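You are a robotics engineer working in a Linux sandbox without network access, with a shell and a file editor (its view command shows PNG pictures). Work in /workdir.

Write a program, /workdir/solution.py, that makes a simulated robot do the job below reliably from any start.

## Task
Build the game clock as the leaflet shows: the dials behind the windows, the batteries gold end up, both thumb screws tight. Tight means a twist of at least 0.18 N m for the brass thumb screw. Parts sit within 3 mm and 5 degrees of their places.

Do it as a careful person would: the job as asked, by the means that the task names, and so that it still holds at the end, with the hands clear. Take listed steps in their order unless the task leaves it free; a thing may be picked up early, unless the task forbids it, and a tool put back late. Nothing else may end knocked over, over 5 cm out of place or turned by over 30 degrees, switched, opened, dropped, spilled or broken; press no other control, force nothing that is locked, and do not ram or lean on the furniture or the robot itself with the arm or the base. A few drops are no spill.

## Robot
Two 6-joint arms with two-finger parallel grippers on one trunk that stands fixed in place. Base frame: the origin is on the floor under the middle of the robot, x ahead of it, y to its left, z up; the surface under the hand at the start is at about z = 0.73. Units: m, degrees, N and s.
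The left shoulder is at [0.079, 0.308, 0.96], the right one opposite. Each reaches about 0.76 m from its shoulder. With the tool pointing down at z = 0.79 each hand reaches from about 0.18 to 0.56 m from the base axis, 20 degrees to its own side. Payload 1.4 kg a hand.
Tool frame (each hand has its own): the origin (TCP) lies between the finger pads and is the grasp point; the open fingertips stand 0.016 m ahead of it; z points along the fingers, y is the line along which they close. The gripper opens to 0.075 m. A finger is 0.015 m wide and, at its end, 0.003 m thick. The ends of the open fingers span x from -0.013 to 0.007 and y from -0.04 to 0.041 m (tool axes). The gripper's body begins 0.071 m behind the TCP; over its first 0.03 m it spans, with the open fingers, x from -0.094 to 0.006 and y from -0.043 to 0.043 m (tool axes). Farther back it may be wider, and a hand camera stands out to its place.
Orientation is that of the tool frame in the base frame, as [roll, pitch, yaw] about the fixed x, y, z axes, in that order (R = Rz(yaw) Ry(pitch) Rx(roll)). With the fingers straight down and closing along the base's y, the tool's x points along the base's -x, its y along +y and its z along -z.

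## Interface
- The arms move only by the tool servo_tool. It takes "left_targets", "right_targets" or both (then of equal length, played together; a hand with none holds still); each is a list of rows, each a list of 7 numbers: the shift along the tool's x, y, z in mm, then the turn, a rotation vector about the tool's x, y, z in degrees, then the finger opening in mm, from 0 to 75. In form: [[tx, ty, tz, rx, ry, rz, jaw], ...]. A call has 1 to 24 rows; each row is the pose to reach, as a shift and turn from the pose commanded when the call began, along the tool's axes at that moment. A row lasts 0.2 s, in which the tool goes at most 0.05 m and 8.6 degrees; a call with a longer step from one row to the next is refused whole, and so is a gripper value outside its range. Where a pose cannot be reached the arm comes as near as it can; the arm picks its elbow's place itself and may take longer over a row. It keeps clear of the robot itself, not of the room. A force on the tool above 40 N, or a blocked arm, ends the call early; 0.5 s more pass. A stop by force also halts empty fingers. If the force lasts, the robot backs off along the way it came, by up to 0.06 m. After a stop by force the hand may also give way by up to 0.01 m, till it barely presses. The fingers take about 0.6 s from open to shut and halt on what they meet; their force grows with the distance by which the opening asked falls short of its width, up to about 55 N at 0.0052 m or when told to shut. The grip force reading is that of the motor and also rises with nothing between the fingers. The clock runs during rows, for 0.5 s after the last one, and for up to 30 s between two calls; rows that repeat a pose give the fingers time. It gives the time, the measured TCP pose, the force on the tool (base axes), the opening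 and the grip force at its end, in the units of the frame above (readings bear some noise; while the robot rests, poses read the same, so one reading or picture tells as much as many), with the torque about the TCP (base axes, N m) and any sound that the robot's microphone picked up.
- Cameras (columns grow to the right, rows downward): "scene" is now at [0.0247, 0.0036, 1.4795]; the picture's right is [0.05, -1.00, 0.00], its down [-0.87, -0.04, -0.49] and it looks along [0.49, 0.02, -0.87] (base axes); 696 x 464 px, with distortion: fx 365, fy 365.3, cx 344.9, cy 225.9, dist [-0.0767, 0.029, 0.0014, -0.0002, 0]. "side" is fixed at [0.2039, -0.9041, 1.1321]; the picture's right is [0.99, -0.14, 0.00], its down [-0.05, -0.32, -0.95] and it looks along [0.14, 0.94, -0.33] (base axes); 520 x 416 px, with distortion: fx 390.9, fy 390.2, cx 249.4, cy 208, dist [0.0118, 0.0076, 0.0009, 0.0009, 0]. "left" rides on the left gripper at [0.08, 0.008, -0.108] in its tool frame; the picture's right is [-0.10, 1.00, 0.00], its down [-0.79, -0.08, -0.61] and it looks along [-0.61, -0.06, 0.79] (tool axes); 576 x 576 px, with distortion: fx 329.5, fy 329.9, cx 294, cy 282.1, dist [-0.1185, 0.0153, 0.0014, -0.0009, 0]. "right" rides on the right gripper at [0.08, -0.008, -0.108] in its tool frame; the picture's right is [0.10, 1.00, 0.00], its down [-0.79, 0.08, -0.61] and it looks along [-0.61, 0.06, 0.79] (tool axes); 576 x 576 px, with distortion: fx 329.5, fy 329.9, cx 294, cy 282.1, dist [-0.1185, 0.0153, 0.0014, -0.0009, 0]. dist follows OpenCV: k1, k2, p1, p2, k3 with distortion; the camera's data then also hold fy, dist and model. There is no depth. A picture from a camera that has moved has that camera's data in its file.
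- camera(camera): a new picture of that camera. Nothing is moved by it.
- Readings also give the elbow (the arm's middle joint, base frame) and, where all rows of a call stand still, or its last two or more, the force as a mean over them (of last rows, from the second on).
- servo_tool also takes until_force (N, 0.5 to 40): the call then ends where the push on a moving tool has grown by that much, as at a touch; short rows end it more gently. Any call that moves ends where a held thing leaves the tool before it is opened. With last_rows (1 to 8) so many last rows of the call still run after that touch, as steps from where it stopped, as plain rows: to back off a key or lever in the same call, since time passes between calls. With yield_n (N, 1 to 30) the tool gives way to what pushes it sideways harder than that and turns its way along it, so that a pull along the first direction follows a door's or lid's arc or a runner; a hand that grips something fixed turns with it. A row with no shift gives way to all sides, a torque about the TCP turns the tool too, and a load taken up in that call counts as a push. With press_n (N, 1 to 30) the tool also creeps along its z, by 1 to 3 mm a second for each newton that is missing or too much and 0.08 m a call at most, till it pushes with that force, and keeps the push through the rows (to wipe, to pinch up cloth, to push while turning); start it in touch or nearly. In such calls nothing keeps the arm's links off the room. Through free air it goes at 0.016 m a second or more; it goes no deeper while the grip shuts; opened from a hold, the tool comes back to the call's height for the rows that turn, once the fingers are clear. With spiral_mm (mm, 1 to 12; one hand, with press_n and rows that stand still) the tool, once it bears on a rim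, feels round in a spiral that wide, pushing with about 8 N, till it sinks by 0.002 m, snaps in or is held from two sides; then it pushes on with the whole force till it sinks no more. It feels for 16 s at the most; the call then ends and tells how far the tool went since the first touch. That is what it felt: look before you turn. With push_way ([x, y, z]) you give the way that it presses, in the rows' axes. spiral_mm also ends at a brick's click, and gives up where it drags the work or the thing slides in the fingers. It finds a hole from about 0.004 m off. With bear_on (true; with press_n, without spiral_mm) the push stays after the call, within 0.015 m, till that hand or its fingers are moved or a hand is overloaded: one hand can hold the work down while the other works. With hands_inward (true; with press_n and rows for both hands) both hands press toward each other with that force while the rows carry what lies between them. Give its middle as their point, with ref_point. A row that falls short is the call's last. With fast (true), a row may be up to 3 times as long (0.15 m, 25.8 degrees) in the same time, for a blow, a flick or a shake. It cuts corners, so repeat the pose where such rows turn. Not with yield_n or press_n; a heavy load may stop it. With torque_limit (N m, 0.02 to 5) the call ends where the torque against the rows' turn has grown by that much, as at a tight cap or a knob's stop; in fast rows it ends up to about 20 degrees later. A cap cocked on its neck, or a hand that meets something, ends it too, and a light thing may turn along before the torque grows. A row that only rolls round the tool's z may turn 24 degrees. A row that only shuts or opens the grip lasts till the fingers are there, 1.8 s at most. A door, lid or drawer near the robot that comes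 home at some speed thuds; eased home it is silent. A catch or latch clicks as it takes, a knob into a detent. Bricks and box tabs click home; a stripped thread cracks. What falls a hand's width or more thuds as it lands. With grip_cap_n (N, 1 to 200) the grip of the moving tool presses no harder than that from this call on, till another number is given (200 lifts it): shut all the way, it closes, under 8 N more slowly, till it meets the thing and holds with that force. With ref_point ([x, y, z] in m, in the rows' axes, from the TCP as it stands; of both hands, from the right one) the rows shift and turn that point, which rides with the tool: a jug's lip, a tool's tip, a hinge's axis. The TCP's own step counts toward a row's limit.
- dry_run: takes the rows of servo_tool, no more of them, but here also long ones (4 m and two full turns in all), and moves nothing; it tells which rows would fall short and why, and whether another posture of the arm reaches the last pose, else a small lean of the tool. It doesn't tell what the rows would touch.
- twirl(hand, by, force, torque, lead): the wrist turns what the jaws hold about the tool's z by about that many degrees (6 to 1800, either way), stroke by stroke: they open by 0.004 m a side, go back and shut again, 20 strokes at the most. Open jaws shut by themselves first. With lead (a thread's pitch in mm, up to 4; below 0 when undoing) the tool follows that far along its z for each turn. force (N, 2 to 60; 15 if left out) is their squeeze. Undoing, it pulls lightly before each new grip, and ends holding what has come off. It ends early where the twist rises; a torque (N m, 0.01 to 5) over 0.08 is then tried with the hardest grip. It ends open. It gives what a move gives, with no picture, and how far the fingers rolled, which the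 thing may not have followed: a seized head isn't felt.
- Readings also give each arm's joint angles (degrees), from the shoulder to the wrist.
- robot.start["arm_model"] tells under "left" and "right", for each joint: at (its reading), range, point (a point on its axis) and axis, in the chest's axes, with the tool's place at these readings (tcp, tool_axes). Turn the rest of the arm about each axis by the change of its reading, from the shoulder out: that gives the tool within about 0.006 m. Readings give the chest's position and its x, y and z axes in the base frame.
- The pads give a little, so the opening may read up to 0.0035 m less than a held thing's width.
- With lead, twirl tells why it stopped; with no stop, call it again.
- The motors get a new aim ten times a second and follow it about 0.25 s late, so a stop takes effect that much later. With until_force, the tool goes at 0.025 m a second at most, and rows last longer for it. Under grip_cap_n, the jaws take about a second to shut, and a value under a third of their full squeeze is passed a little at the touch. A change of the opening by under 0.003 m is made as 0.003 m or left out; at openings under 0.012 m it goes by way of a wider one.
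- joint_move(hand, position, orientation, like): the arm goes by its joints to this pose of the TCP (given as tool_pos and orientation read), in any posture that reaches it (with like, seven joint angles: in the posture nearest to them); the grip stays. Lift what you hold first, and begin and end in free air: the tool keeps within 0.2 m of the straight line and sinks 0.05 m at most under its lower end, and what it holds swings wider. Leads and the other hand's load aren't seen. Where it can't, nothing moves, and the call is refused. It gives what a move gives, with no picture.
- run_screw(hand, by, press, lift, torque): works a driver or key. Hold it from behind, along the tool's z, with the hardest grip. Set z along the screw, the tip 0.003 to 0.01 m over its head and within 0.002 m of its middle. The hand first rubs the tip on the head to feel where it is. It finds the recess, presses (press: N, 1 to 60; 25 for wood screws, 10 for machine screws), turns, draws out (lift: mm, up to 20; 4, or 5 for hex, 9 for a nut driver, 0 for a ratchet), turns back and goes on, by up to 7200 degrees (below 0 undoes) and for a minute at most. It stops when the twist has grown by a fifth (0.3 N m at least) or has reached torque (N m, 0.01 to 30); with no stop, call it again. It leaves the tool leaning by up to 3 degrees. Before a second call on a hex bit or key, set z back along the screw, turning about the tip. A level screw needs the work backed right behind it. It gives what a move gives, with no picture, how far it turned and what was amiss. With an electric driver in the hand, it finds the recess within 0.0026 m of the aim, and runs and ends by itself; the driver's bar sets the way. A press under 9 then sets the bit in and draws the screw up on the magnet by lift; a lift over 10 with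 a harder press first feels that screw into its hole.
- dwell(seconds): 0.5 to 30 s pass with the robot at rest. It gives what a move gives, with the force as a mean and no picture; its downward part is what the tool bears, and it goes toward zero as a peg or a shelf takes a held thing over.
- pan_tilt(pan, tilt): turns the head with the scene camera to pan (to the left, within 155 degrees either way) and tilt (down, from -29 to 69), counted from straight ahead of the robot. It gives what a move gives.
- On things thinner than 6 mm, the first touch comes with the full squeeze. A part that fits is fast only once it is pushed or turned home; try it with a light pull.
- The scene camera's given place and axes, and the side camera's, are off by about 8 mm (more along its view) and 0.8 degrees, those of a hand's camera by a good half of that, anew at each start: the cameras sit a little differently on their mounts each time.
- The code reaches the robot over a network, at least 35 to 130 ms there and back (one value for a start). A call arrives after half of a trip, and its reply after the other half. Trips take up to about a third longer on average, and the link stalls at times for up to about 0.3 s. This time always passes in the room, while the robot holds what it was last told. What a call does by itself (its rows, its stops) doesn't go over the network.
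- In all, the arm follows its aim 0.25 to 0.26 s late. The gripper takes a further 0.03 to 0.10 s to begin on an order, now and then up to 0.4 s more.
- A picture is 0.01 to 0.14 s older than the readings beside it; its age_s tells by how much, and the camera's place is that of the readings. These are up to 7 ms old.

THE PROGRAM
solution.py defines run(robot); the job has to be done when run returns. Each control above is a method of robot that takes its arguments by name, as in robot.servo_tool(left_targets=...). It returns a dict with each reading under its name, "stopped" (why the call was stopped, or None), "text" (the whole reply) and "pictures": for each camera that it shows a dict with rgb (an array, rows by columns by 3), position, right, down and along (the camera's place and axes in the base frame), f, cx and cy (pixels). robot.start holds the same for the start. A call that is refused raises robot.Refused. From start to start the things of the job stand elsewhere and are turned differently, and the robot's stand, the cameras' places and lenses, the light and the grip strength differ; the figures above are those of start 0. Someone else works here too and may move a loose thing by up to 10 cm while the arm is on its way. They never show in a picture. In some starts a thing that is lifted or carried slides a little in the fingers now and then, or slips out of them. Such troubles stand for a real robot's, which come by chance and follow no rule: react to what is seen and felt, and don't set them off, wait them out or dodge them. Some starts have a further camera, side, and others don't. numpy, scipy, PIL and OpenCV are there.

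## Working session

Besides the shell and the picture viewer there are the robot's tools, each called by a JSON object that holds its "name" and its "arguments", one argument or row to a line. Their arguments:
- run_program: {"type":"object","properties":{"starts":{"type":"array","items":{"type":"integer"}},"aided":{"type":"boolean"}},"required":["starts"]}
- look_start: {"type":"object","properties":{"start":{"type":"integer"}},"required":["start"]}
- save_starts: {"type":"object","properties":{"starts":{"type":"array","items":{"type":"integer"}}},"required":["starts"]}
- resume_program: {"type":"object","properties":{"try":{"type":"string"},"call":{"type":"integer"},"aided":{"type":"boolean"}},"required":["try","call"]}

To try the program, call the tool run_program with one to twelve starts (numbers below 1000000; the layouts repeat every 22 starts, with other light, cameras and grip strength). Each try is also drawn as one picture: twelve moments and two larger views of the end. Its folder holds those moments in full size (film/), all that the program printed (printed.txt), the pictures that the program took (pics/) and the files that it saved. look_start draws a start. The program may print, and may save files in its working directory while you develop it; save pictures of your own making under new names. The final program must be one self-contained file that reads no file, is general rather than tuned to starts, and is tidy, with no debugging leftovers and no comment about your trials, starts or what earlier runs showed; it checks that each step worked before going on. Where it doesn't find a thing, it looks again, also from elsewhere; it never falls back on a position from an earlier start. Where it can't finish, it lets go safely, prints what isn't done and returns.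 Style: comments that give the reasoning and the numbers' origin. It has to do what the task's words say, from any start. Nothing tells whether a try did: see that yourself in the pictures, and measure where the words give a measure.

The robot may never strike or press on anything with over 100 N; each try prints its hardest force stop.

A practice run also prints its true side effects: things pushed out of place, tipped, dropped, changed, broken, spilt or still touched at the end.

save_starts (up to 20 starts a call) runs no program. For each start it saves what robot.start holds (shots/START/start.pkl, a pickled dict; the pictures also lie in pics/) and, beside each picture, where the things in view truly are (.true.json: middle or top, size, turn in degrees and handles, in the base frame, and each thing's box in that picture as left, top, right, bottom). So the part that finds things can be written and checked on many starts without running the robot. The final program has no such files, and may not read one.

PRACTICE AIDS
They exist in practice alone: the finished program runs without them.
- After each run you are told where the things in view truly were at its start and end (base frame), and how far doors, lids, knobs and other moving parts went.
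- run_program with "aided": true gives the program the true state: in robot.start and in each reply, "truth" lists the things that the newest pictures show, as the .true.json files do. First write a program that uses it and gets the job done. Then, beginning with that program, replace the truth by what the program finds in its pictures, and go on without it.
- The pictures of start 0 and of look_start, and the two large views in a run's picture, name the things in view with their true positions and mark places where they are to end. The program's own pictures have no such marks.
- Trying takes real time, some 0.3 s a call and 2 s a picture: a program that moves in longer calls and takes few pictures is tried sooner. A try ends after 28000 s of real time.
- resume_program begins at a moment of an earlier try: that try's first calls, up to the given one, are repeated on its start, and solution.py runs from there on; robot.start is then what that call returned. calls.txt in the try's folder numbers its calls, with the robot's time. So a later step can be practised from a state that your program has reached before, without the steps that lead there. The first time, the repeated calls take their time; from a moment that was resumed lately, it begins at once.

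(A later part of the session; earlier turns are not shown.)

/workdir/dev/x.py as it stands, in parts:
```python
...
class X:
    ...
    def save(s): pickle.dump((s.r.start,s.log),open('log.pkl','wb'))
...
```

{"name": "run_program", "arguments": {
  "starts": [4],
  "aided": true
}}

```text
start 4: the program ran to its end; ended at 51 s after 46 calls; force stops 0; side effects: none; picture: runs/004_start4/film.png
truly, at the start (base frame, m): wooden clock case middle [0.49, 0.108, 0.782], turned -91.0 degrees; clear dial pane middle [0.512, 0.359, 0.778], turned -95.0 degrees; clock movement middle [0.32, 0.229, 0.768], turned -27.0 degrees; blue battery middle [0.249, 0.305, 0.755], turned -123.0 degrees; black clock plunger middle [0.581, 0.224, 0.75], turned -90.0 degrees; clock movement middle [0.589, -0.026, 0.768], turned -131.0 degrees; blue battery middle [0.56, 0.104, 0.755], turned -31.0 degrees; white clock plunger middle [0.401, -0.19, 0.75], turned 169.0 degrees; orange rocker bar middle [0.277, 0.084, 0.734], turned 117.0 degrees; wooden clock top middle [0.509, -0.229, 0.745], turned -90.0 degrees; brass thumb screw middle [0.405, 0.265, 0.739], turned 79.0 degrees; brass thumb screw middle [0.605, -0.164, 0.739], turned -30.0 degrees; rocker rest middle [0.345, 0.07, 0.736], turned -90.0 degrees; small parts holder middle [0.31, -0.23, 0.741], turned -90.0 degrees; small parts holder middle [0.31, 0.37, 0.741], turned -90.0 degrees; pane holder middle [0.513, 0.359, 0.74], turned -95.0 degrees
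truly, at the end (base frame, m): wooden clock case middle [0.49, 0.108, 0.782], turned -91.0 degrees; clear dial pane middle [0.512, 0.359, 0.778], turned -95.0 degrees; clock movement middle [0.32, 0.229, 0.768], turned -27.0 degrees; blue battery middle [0.249, 0.305, 0.755], turned -123.0 degrees; black clock plunger middle [0.581, 0.224, 0.75], turned -90.0 degrees; clock movement middle [0.589, -0.026, 0.768], turned -131.0 degrees; blue battery middle [0.56, 0.104, 0.755], turned -31.0 degrees; white clock plunger middle [0.401, -0.19, 0.75], turned 169.0 degrees; orange rocker bar middle [0.277, 0.084, 0.734], turned 117.0 degrees; wooden clock top middle [0.509, -0.229, 0.745], turned -90.0 degrees; brass thumb screw middle [0.405, 0.265, 0.739], turned 79.0 degrees; brass thumb screw middle [0.605, -0.164, 0.739], turned -30.0 degrees; small parts holder middle [0.31, -0.23, 0.741], turned -90.0 degrees; rocker rest middle [0.345, 0.07, 0.736], turned -90.0 degrees; small parts holder middle [0.31, 0.37, 0.741], turned -90.0 degrees; pane holder middle [0.513, 0.359, 0.74], turned -95.0 degrees
 mm [-0.9  2.1 -5.8] deg [0.1 1.  0.7] F [1.6, -0.3, -0.3] w 0.075 0.1 None
[-0.4311  0.7064 -0.3048 -0.4015 -0.     -1.1389]
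0.6 t 14.5 p [0.4574 0.1578 0.8752] err mm [-2.6 -2.2 -4.8] deg [0.1 1.1 0.2] F [5.3, -2.1, 0.5] w 0.075 0.1 None
[-0.2274  0.6746 -0.2515 -0.4231 -0.      1.5274]
2.9 t 21.8 p [0.4694 0.159  0.875 ] err mm [-0.6 -1.  -5. ] deg [ 0.1  0.9 -0.6] F [4.4, -1.0, -0.2] w 0.075 0.2 None
[-0.5194  0.4291  0.2199 -1.0008  0.1945  0.4848]
1.4 t 25.3 p [0.4199 0.109  0.8558] err mm [-0.1  1.  -4.2] deg [-0.2  0.8  0.5] F [0.8, 0.7, 0.2] w 0.075 0.1 None
[-0.391   0.9152 -0.8677 -0.4202  0.149   0.3629]
0.8 t 27.2 p [0.55   0.1082 0.9336] err mm [0.  0.2 3.6] deg [ 0.  -0.7  0.4] F [-0.2, 0.3, 0.4] w 0.075 0.2 None
[-0.2697  0.9402 -0.9294 -0.6928  0.1725  0.2083]
0.7 t 28.9 p [0.6366 0.1586 0.9629] err mm [-3.4 -1.4  2.9] deg [-0.2  0.6 -0.2] F [-3.5, 0.1, -0.7] w 0.075 0.1 None
None
0.6 t 30.6 p [0.6423 0.0611 0.9739] err mm [ 2.3  1.1 13.9] deg [-1.  -1.7 -0.4] F [-3.5, 2.3, 0.4] w 0.075 0.0 None
[ 0.1286  0.8419 -0.5003 -0.3416 -0.     -0.1286]
1.4 t 33.9 p [0.4818 0.3605 0.874 ] err mm [1.8 0.5 4. ] deg [ 0.3 -0.6  0.1] F [-5.7, -0.9, -0.7] w 0.075 0.1 None
[-0.1014  0.3746  0.2966 -0.6712 -0.      0.1014]
0.9 t 36.2 p [0.3606 0.2664 0.8581] err mm [ 0.6  1.4 -1.9] deg [ 0.1  0.6 -0.1] F [3.2, 1.1, 0.1] w 0.075 0.0 None
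[-0.0909  0.6163  0.1892 -0.8055 -0.      0.0909]
0.6 t 37.7 p [0.397  0.2643 0.8016] err mm [-3.  -0.7  1.6] deg [ 0.1  0.3 -0. ] F [-3.7, -0.2, 0.8] w 0.075 0.2 None
[-0.2417  0.1907  0.5403 -0.7311 -0.      0.2417]
0.7 t 39.6 p [0.3052 0.2298 0.858 ] err mm [ 5.2 -0.2 -2. ] deg [-0.1 -0.3 -0. ] F [3.0, -0.5, -0.7] w 0.075 0.0 None
[-0.6136  0.3801  0.2888 -0.6689 -0.      0.6136]
0.7 t 41.5 p [0.2988 0.1014 0.861 ] err mm [-1.2  1.4  1. ] deg [-0.4 -0.2 -0.1] F [-3.2, 2.4, -0.4] w 0.075 0.1 None
[-0.6765  0.5327  0.38   -0.9126 -0.      0.6765]
0.6 t 43.0 p [0.2921 0.0775 0.7943] err mm [ 2.1 -2.5  4.3] deg [-0.6 -0.3 -0. ] F [0.1, 1.3, 1.6] w 0.075 0.1 None
 t 45.8 p [ 0.4487 -0.2324  0.8619] err mm [-1.3 -2.4  1.9] deg [-0.1 -0.7  0.3] F [-5.1, -1.4, -0.8] w 0.075 0.0 None
 t 47.3 p [ 0.4883 -0.2286  0.8045] err mm [-1.7  1.4  4.5] deg [-0.1 -0.4  0.1] F [-5.7, -0.7, 0.0] w 0.075 0.0 None
 t 49.0 p [ 0.3883 -0.1917  0.8066] err mm [-1.7 -1.7 -3.4] deg [-0.3  0.8  0.3] F [4.0, 0.6, -1.7] w 0.075 0.0 None
 t 50.7 p [ 0.2893 -0.2287  0.8085] err mm [-0.7  1.3 -1.5] deg [-0.2  0.5 -0.1] F [0.4, 1.6, 0.0] w 0.075 0.1 None
```

```bash
cd /workdir; cat > dev/sheet.py <<'EOF'
import sys,glob,os
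from PIL import Image, ImageDraw
def sheet(files,out,cols=3,crop=None,scale=1.0):
    ims=[]
    for f in files:
        im=Image.open(f).convert('RGB')
        if crop: im=im.crop(crop)
        if scale!=1: im=im.resize((int(im.width*scale),int(im.height*scale)),Image.LANCZOS)
        ImageDraw.Draw(im).text((3,3),os.path.basename(f),fill=(255,0,255)); ims.append(im)
    w=max(i.width for i in ims);h=max(i.height for i in ims)
    W=Image.new('RGB',(w*min(cols,len(ims)),h*((len(ims)+cols-1)//cols)))
    for i,im in enumerate(ims): W.paste(im,((i%cols)*w,(i//cols)*h))
    W.save(out)
EOF
ls runs/004_start4/pics/*.png | tr '\n' ' '; python3 -c "
import sys,glob; sys.path.insert(0,'dev')
from sheet import *
f=sorted(glob.glob('runs/004_start4/pics/*.png'))[4:]
sheet(f[:9],'v/a.png',3,(0,0,576,440)); sheet(f[9:],'v/b.png',3,(0,0,576,400))"
```

```text
runs/004_start4/pics/000_left.png runs/004_start4/pics/000_right.png runs/004_start4/pics/000_scene.png runs/004_start4/pics/000_side.png runs/004_start4/pics/006_left.png runs/004_start4/pics/008_left.png runs/004_start4/pics/010_left.png runs/004_start4/pics/012_left.png runs/004_start4/pics/015_left.png runs/004_start4/pics/017_left.png runs/004_start4/pics/021_left.png runs/004_start4/pics/023_left.png runs/004_start4/pics/026_left.png runs/004_start4/pics/028_left.png runs/004_start4/pics/030_left.png runs/004_start4/pics/033_left.png runs/004_start4/pics/035_left.png runs/004_start4/pics/037_left.png runs/004_start4/pics/040_left.png runs/004_start4/pics/042_left.png runs/004_start4/pics/044_left.png runs/004_start4/pics/047_right.png runs/004_start4/pics/049_right.png runs/004_start4/pics/051_right.png runs/004_start4/pics/053_right.png 
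```

View /workdir/v/a.png

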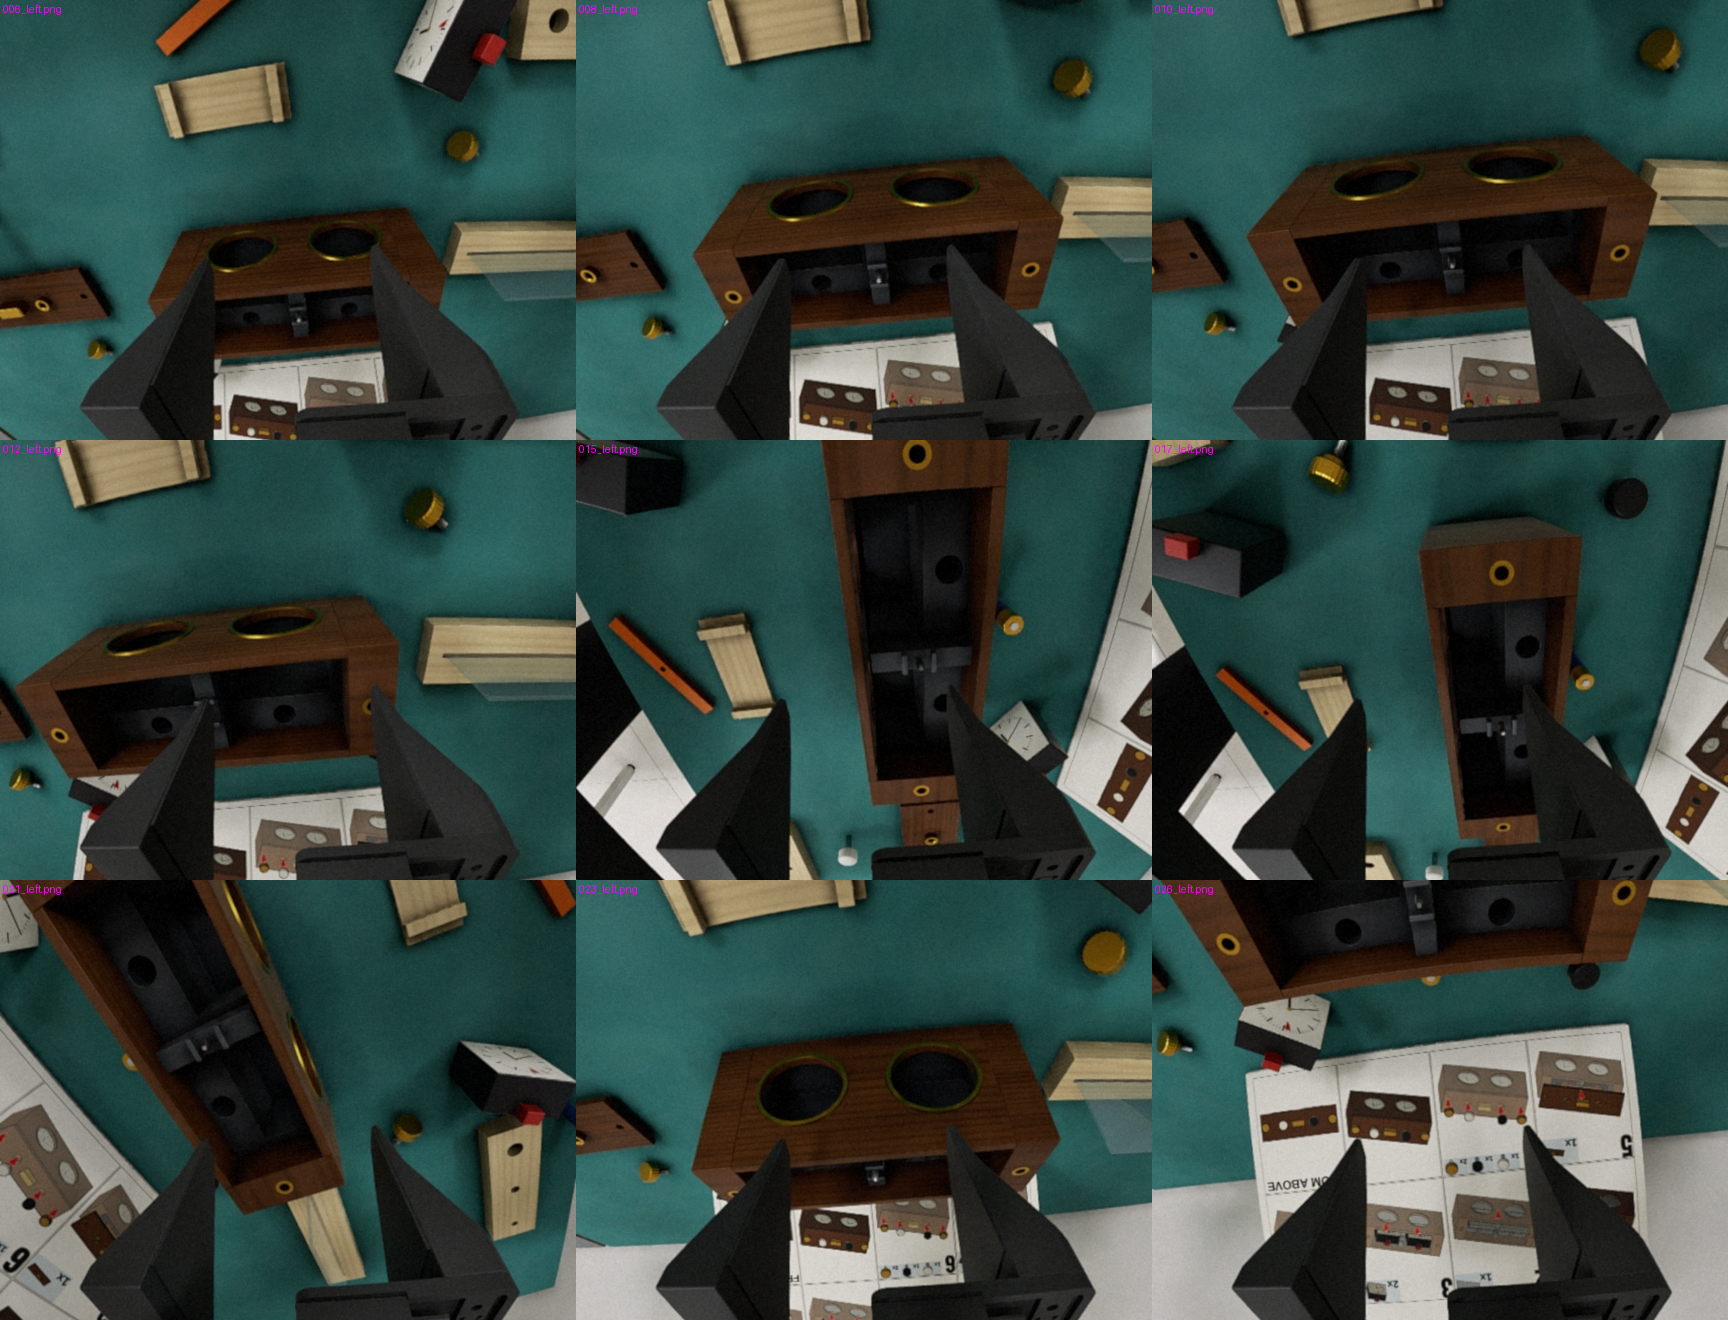

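View /workdir/v/b.png

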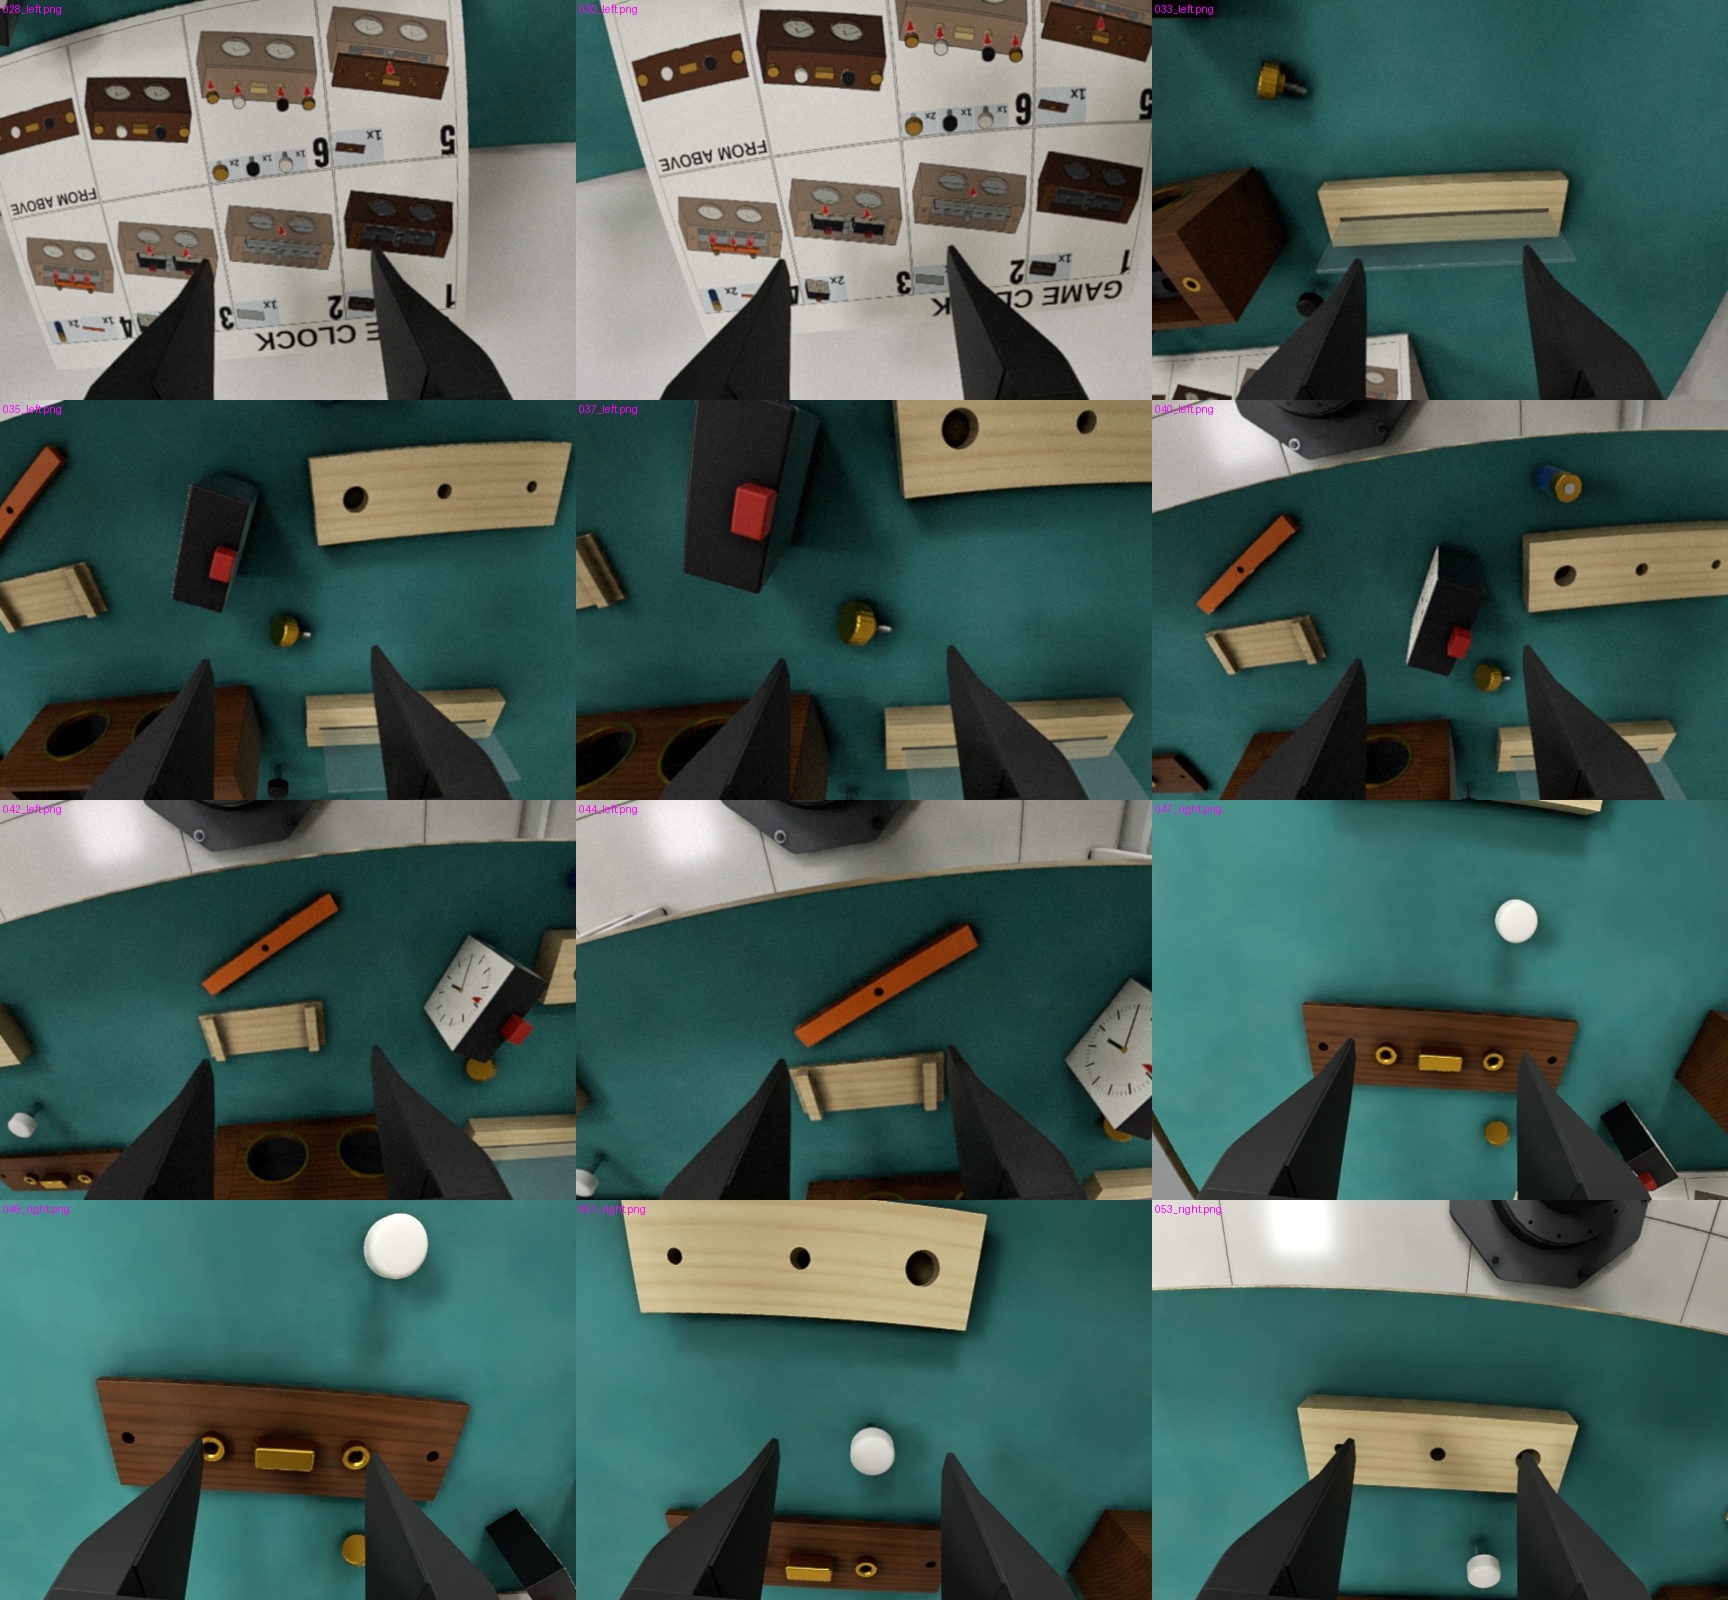

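```bash
cd /workdir; python3 -c "
import numpy as np, cv2
def ld(n,box,s,g=0.45):
    im=cv2.imread(f'runs/004_start4/pics/{n}.png')[box[1]:box[3],box[0]:box[2]]
    im=cv2.resize(im,None,fx=s,fy=s,interpolation=cv2.INTER_CUBIC).astype(float)
    return np.clip((im/110)**g*255,0,255).astype(np.uint8) if g else im.astype(np.uint8)
a=ld('015_left',(230,0,450,380),3,0.7); b=ld('021_left',(60,0,360,380),3,0.7)
cv2.imwrite('v/a.png',np.hstack([a,b]))
a=ld('030_left',(70,130,576,330),3.2,0); b=ld('028_left',(0,20,506,190),3.2,0)
cv2.imwrite('v/b.png',np.vstack([a,b])[::-1,::-1])
"
```

```text
(no output)
```

View /workdir/v/a.png

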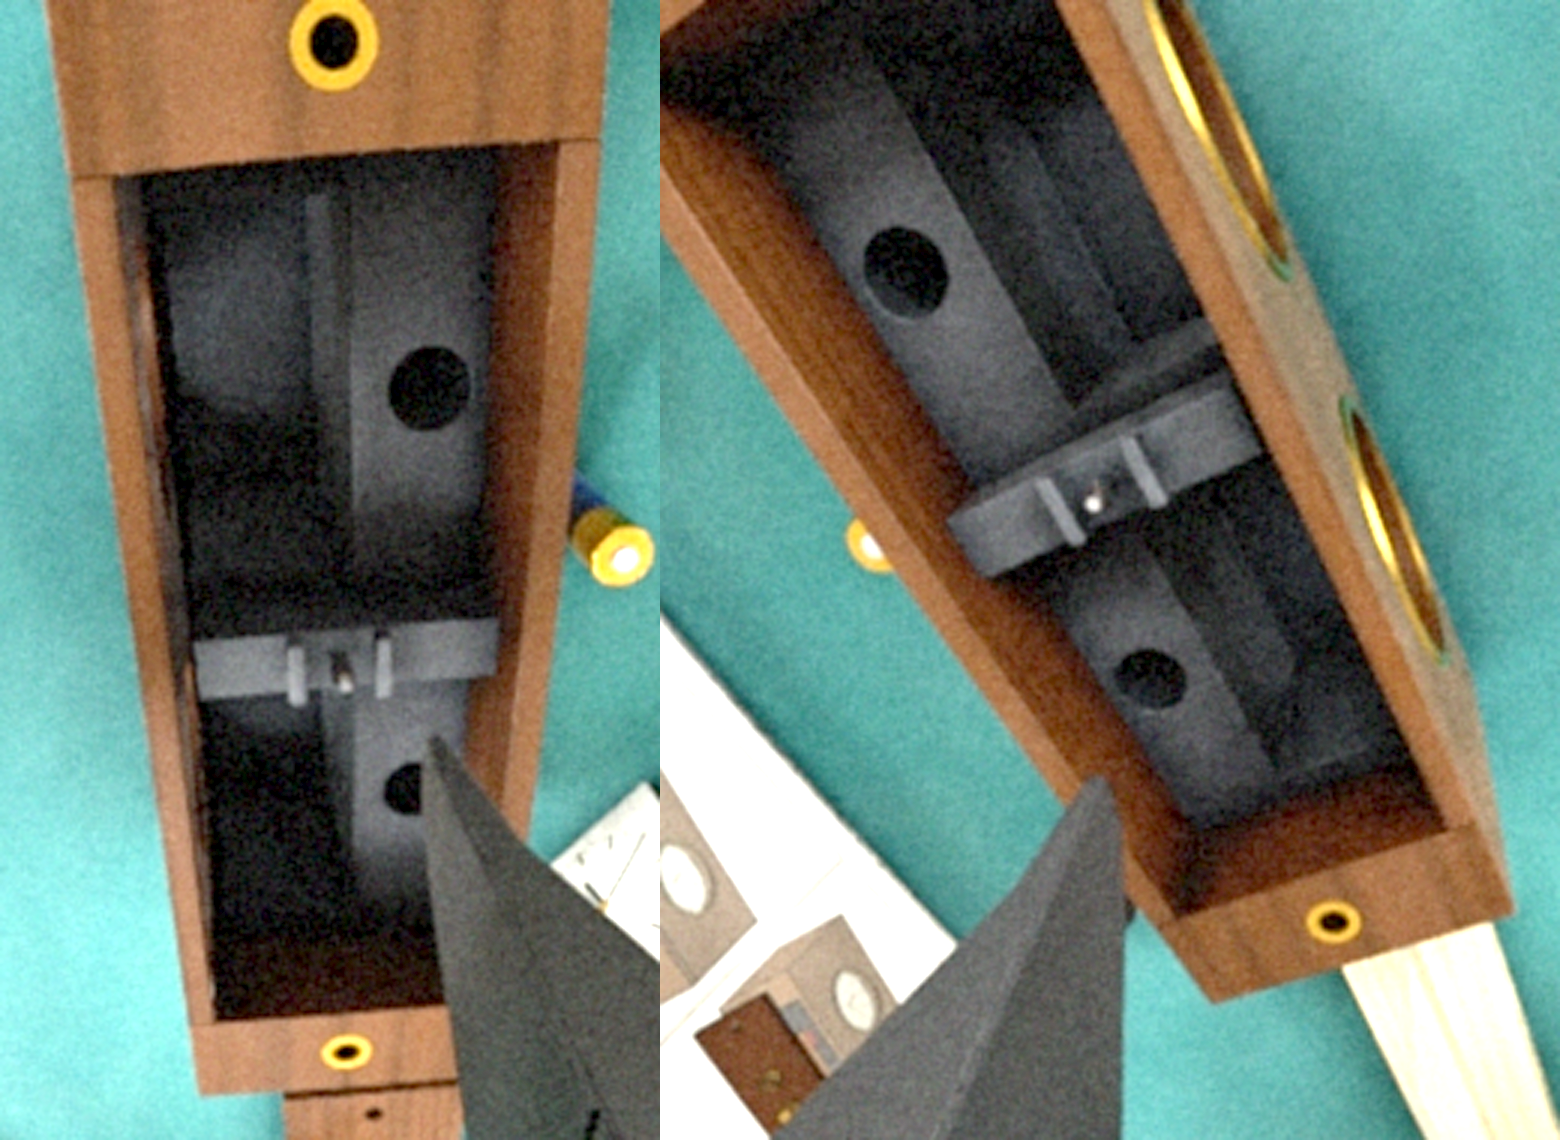

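View /workdir/v/b.png

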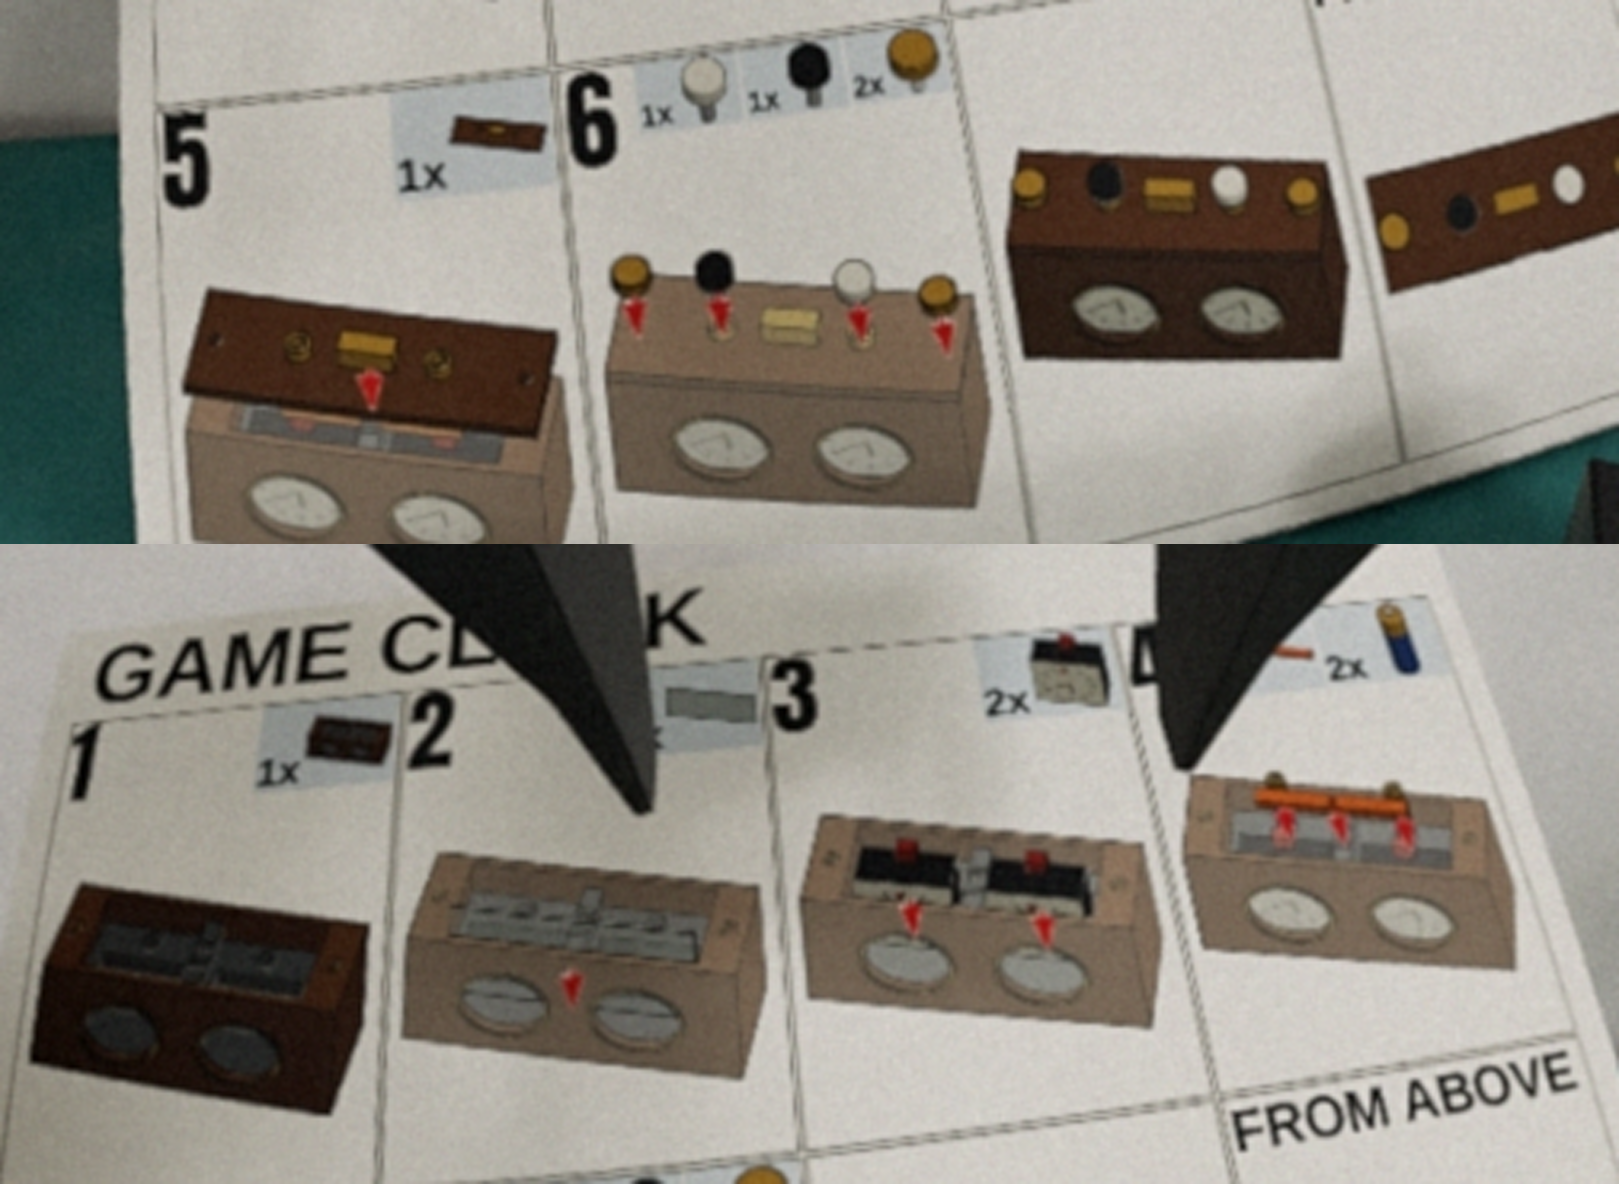

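```bash
cd /workdir; cat > dev/layouts.py <<'EOF'
import json,numpy as np,pickle
SHORT={'wooden clock case':'case','clear dial pane':'pane','clock movement':'movement','blue battery':'battery','black clock plunger':'black','white clock plunger':'white','orange rocker bar':'rocker','wooden clock top':'top','brass thumb screw':'screw','small parts holder':'holder','rocker rest':'rest','pane holder':'stand'}
def layout(s):
    d={}
    for st in [s%22,s%22+22,s%22+44]:
        for c in ['scene','left','right','side']:
            try: t=json.load(open(f'/workdir/shots/{st}/pics/000_{c}.true.json'))
            except: continue
            for th in t['things']:
                if th['name'] not in SHORT: continue
                k=SHORT[th['name']]
                if not any(kk[0]==k and np.linalg.norm(np.subtract(kk[1],th['centre']))<0.01 for kk in d): d[(k,tuple(th['centre']))]=th
    return sorted([(k[0],np.array(k[1]),th['yaw'],th['tilt']) for k,th in d.items()],key=lambda t:t[0])
EOF
python3 -c "
import sys; sys.path.insert(0,'dev')
from layouts import *
for s in range(22):
    o=[]
    for k,c,y,t in layout(s):
        if k in('holder','rest','stand'): continue
        l=np.hypot(c[0]-.06,c[1]-.3);r=np.hypot(c[0]-.06,c[1]+.3)
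        e=''
        if k=='pane':
            az=np.degrees(np.arctan2(c[1]-.3,c[0]-.06)); e=f'@{abs((y-az+90)%180-90):.0f}'
        o.append(f'{k[:3]} {l*100:.0f}/{r*100:.0f}{e}')
    print(s,' '.join(o))
"
```

```text
0 bat 46/62 bat 68/19 bla 31/80 cas 56/54 mov 33/72 mov 73/49 pan 44/71@75 roc 28/47 scr 37/53 scr 66/37 top 84/60 whi 53/33
1 bat 48/54 bat 52/33 bla 44/89 cas 67/62 mov 40/72 mov 85/41 pan 48/72@87 roc 77/48 scr 32/50 scr 57/37 top 89/61 whi 53/52
2 bat 35/69 bat 32/58 bla 33/42 cas 53/52 mov 38/63 mov 67/57 pan 54/76@89 roc 51/34 scr 35/77 scr 70/30 top 76/44 whi 59/39
3 bat 24/76 bat 31/63 bla 31/70 cas 45/72 mov 16/58 mov 58/27 pan 53/97@68 roc 28/48 scr 36/86 scr 41/42 top 51/57 whi 31/36
4 bat 19/63 bat 54/64 bla 53/74 cas 47/59 mov 27/59 mov 62/60 pan 46/80@78 roc 31/44 scr 35/66 scr 72/56 top 69/45 whi 60/36
5 bat 45/72 bat 67/40 bla 50/79 cas 53/66 mov 47/97 mov 62/47 pan 57/87@81 roc 35/66 scr 31/76 scr 56/33 top 81/69 whi 44/40
6 bat 48/55 bat 77/49 bla 27/57 cas 51/64 mov 58/77 mov 58/45 pan 42/81@80 roc 41/46 scr 43/72 scr 53/51 top 72/58 whi 73/29
7 bat 45/67 bat 58/28 bla 20/58 cas 58/50 mov 47/63 mov 87/41 pan 56/71@86 roc 45/42 scr 35/42 scr 64/31 top 81/50 whi 72/50
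8 bat 18/71 bat 50/20 bla 39/90 cas 46/67 mov 46/99 mov 72/42 pan 49/87@77 roc 40/41 scr 31/68 scr 44/26 top 60/51 whi 51/45
9 bat 47/55 bat 68/42 bla 48/87 cas 63/64 mov 31/58 mov 51/32 pan 61/84@83 roc 57/46 scr 46/67 scr 78/43 top 73/52 whi 80/60
10 bat 39/73 bat 56/30 bla 50/24 cas 62/54 mov 40/68 mov 84/56 pan 50/71@76 roc 45/55 scr 49/46 scr 72/36 top 76/44 whi 62/26
11 bat 46/77 bat 72/48 bla 44/81 cas 53/69 mov 48/102 mov 60/42 pan 57/90@66 roc 30/65 scr 45/87 scr 53/43 top 64/58 whi 41/54
12 bat 41/92 bat 39/64 bla 41/73 cas 56/74 mov 43/86 mov 47/61 pan 51/88@64 roc 48/45 scr 47/74 scr 60/62 top 67/49 whi 57/43
13 bat 46/60 bat 57/45 bla 28/60 cas 58/68 mov 50/85 mov 77/45 pan 56/86@86 roc 40/53 scr 41/62 scr 64/41 top 72/55 whi 54/40
14 bat 36/86 bat 58/15 bla 31/66 cas 55/59 mov 44/88 mov 70/43 pan 44/74@65 roc 34/55 scr 48/52 scr 52/17 top 48/33 whi 41/50
15 bat 46/77 bat 19/57 bla 34/92 cas 53/70 mov 41/71 mov 32/63 pan 40/83@87 roc 25/49 scr 44/94 scr 33/45 top 56/41 whi 29/38
16 bat 51/80 bat 61/35 bla 45/98 cas 59/73 mov 31/64 mov 50/52 pan 55/91@71 roc 45/73 scr 51/99 scr 57/48 top 66/62 whi 60/44
17 bat 42/80 bat 76/37 bla 30/77 cas 59/52 mov 44/64 mov 76/56 pan 55/74@72 roc 71/61 scr 40/54 scr 84/41 top 83/51 whi 65/39
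18 bat 41/69 bat 54/34 bla 36/73 cas 61/55 mov 74/71 mov 68/43 pan 49/70@69 roc 43/51 scr 29/61 scr 77/40 top 84/57 whi 98/50
19 bat 46/67 bat 51/41 bla 67/89 cas 70/60 mov 61/71 mov 55/56 pan 76/86@77 roc 40/41 scr 42/58 scr 52/47 top 70/30 whi 74/45
20 bat 32/62 bat 77/50 bla 63/75 cas 63/60 mov 47/63 mov 74/42 pan 52/80@62 roc 60/46 scr 54/71 scr 54/41 top 86/64 whi 57/36
21 bat 61/96 bat 63/47 bla 43/86 cas 48/79 mov 53/109 mov 23/59 pan 58/103@58 roc 29/79 scr 48/88 scr 31/59 top 45/50 whi 52/71
```

{"name": "save_starts", "arguments": {
  "starts": [40,41,42,43,44,45,46,47,48,49,50,51,52,53,54,55,56,57,58,59]
}}

```text
shots/40: start.pkl, pics/000_scene.true.json, pics/000_right.true.json, pics/000_left.true.json, pics/000_side.true.json
shots/41: start.pkl, pics/000_scene.true.json, pics/000_right.true.json, pics/000_left.true.json, pics/000_side.true.json
shots/42: start.pkl, pics/000_scene.true.json, pics/000_right.true.json, pics/000_left.true.json, pics/000_side.true.json
shots/43: start.pkl, pics/000_scene.true.json, pics/000_right.true.json, pics/000_left.true.json, pics/000_side.true.json
shots/44: start.pkl, pics/000_scene.true.json, pics/000_right.true.json, pics/000_left.true.json, pics/000_side.true.json
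shots/45: start.pkl, pics/000_scene.true.json, pics/000_right.true.json, pics/000_left.true.json, pics/000_side.true.json
shots/46: start.pkl, pics/000_scene.true.json, pics/000_right.true.json, pics/000_left.true.json, pics/000_side.true.json
shots/47: start.pkl, pics/000_scene.true.json, pics/000_right.true.json, pics/000_left.true.json, pics/000_side.true.json
shots/48: start.pkl, pics/000_scene.true.json, pics/000_right.true.json, pics/000_left.true.json, pics/000_side.true.json
shots/49: start.pkl, pics/000_scene.true.json, pics/000_right.true.json, pics/000_left.true.json, pics/000_side.true.json
shots/50: start.pkl, pics/000_scene.true.json, pics/000_right.true.json, pics/000_left.true.json, pics/000_side.true.json
shots/51: start.pkl, pics/000_scene.true.json, pics/000_right.true.json, pics/000_left.true.json, pics/000_side.true.json
shots/52: start.pkl, pics/000_scene.true.json, pics/000_right.true.json, pics/000_left.true.json, pics/000_side.true.json
shots/53: start.pkl, pics/000_scene.true.json, pics/000_right.true.json, pics/000_left.true.json, pics/000_side.true.json
shots/54: start.pkl, pics/000_scene.true.json, pics/000_right.true.json, pics/000_left.true.json, pics/000_side.true.json
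shots/55: start.pkl, pics/000_scene.true.json, pics/000_right.true.json, pics/000_left.true.json, pics/000_side.true.json
shots/56: start.pkl, pics/000_scene.true.json, pics/000_right.true.json, pics/000_left.true.json, pics/000_side.true.json
shots/57: start.pkl, pics/000_scene.true.json, pics/000_right.true.json, pics/000_left.true.json, pics/000_side.true.json
shots/58: start.pkl, pics/000_scene.true.json, pics/000_right.true.json, pics/000_left.true.json, pics/000_side.true.json
shots/59: start.pkl, pics/000_scene.true.json, pics/000_right.true.json, pics/000_left.true.json, pics/000_side.true.json
```

```bash
cd /workdir
python3 -c "
from PIL import Image, ImageDraw
W=Image.new('RGB',(288*7,200*6))
for i in range(42):
    s=i+10
    im=Image.open(f'shots/{s}/pics/000_{\"left\" if i%2 else \"right\"}.png').crop((0,0,576,400)).resize((288,200),Image.LANCZOS)
    ImageDraw.Draw(im).text((5,5),str(s),fill=(255,0,0))
    W.paste(im,((i%7)*288,(i//7)*200))
W.save('v/a.png')
import pickle
print({(c,p['model'],p['rgb'].shape) for s in range(60) for c,p in pickle.load(open(f'shots/{s}/start.pkl','rb'))['pictures'].items()})
"
```

```text
{('left', 'radial', (576, 576, 3)), ('scene', 'radial', (464, 696, 3)), ('side', 'radial', (416, 520, 3)), ('right', 'radial', (576, 576, 3))}
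```

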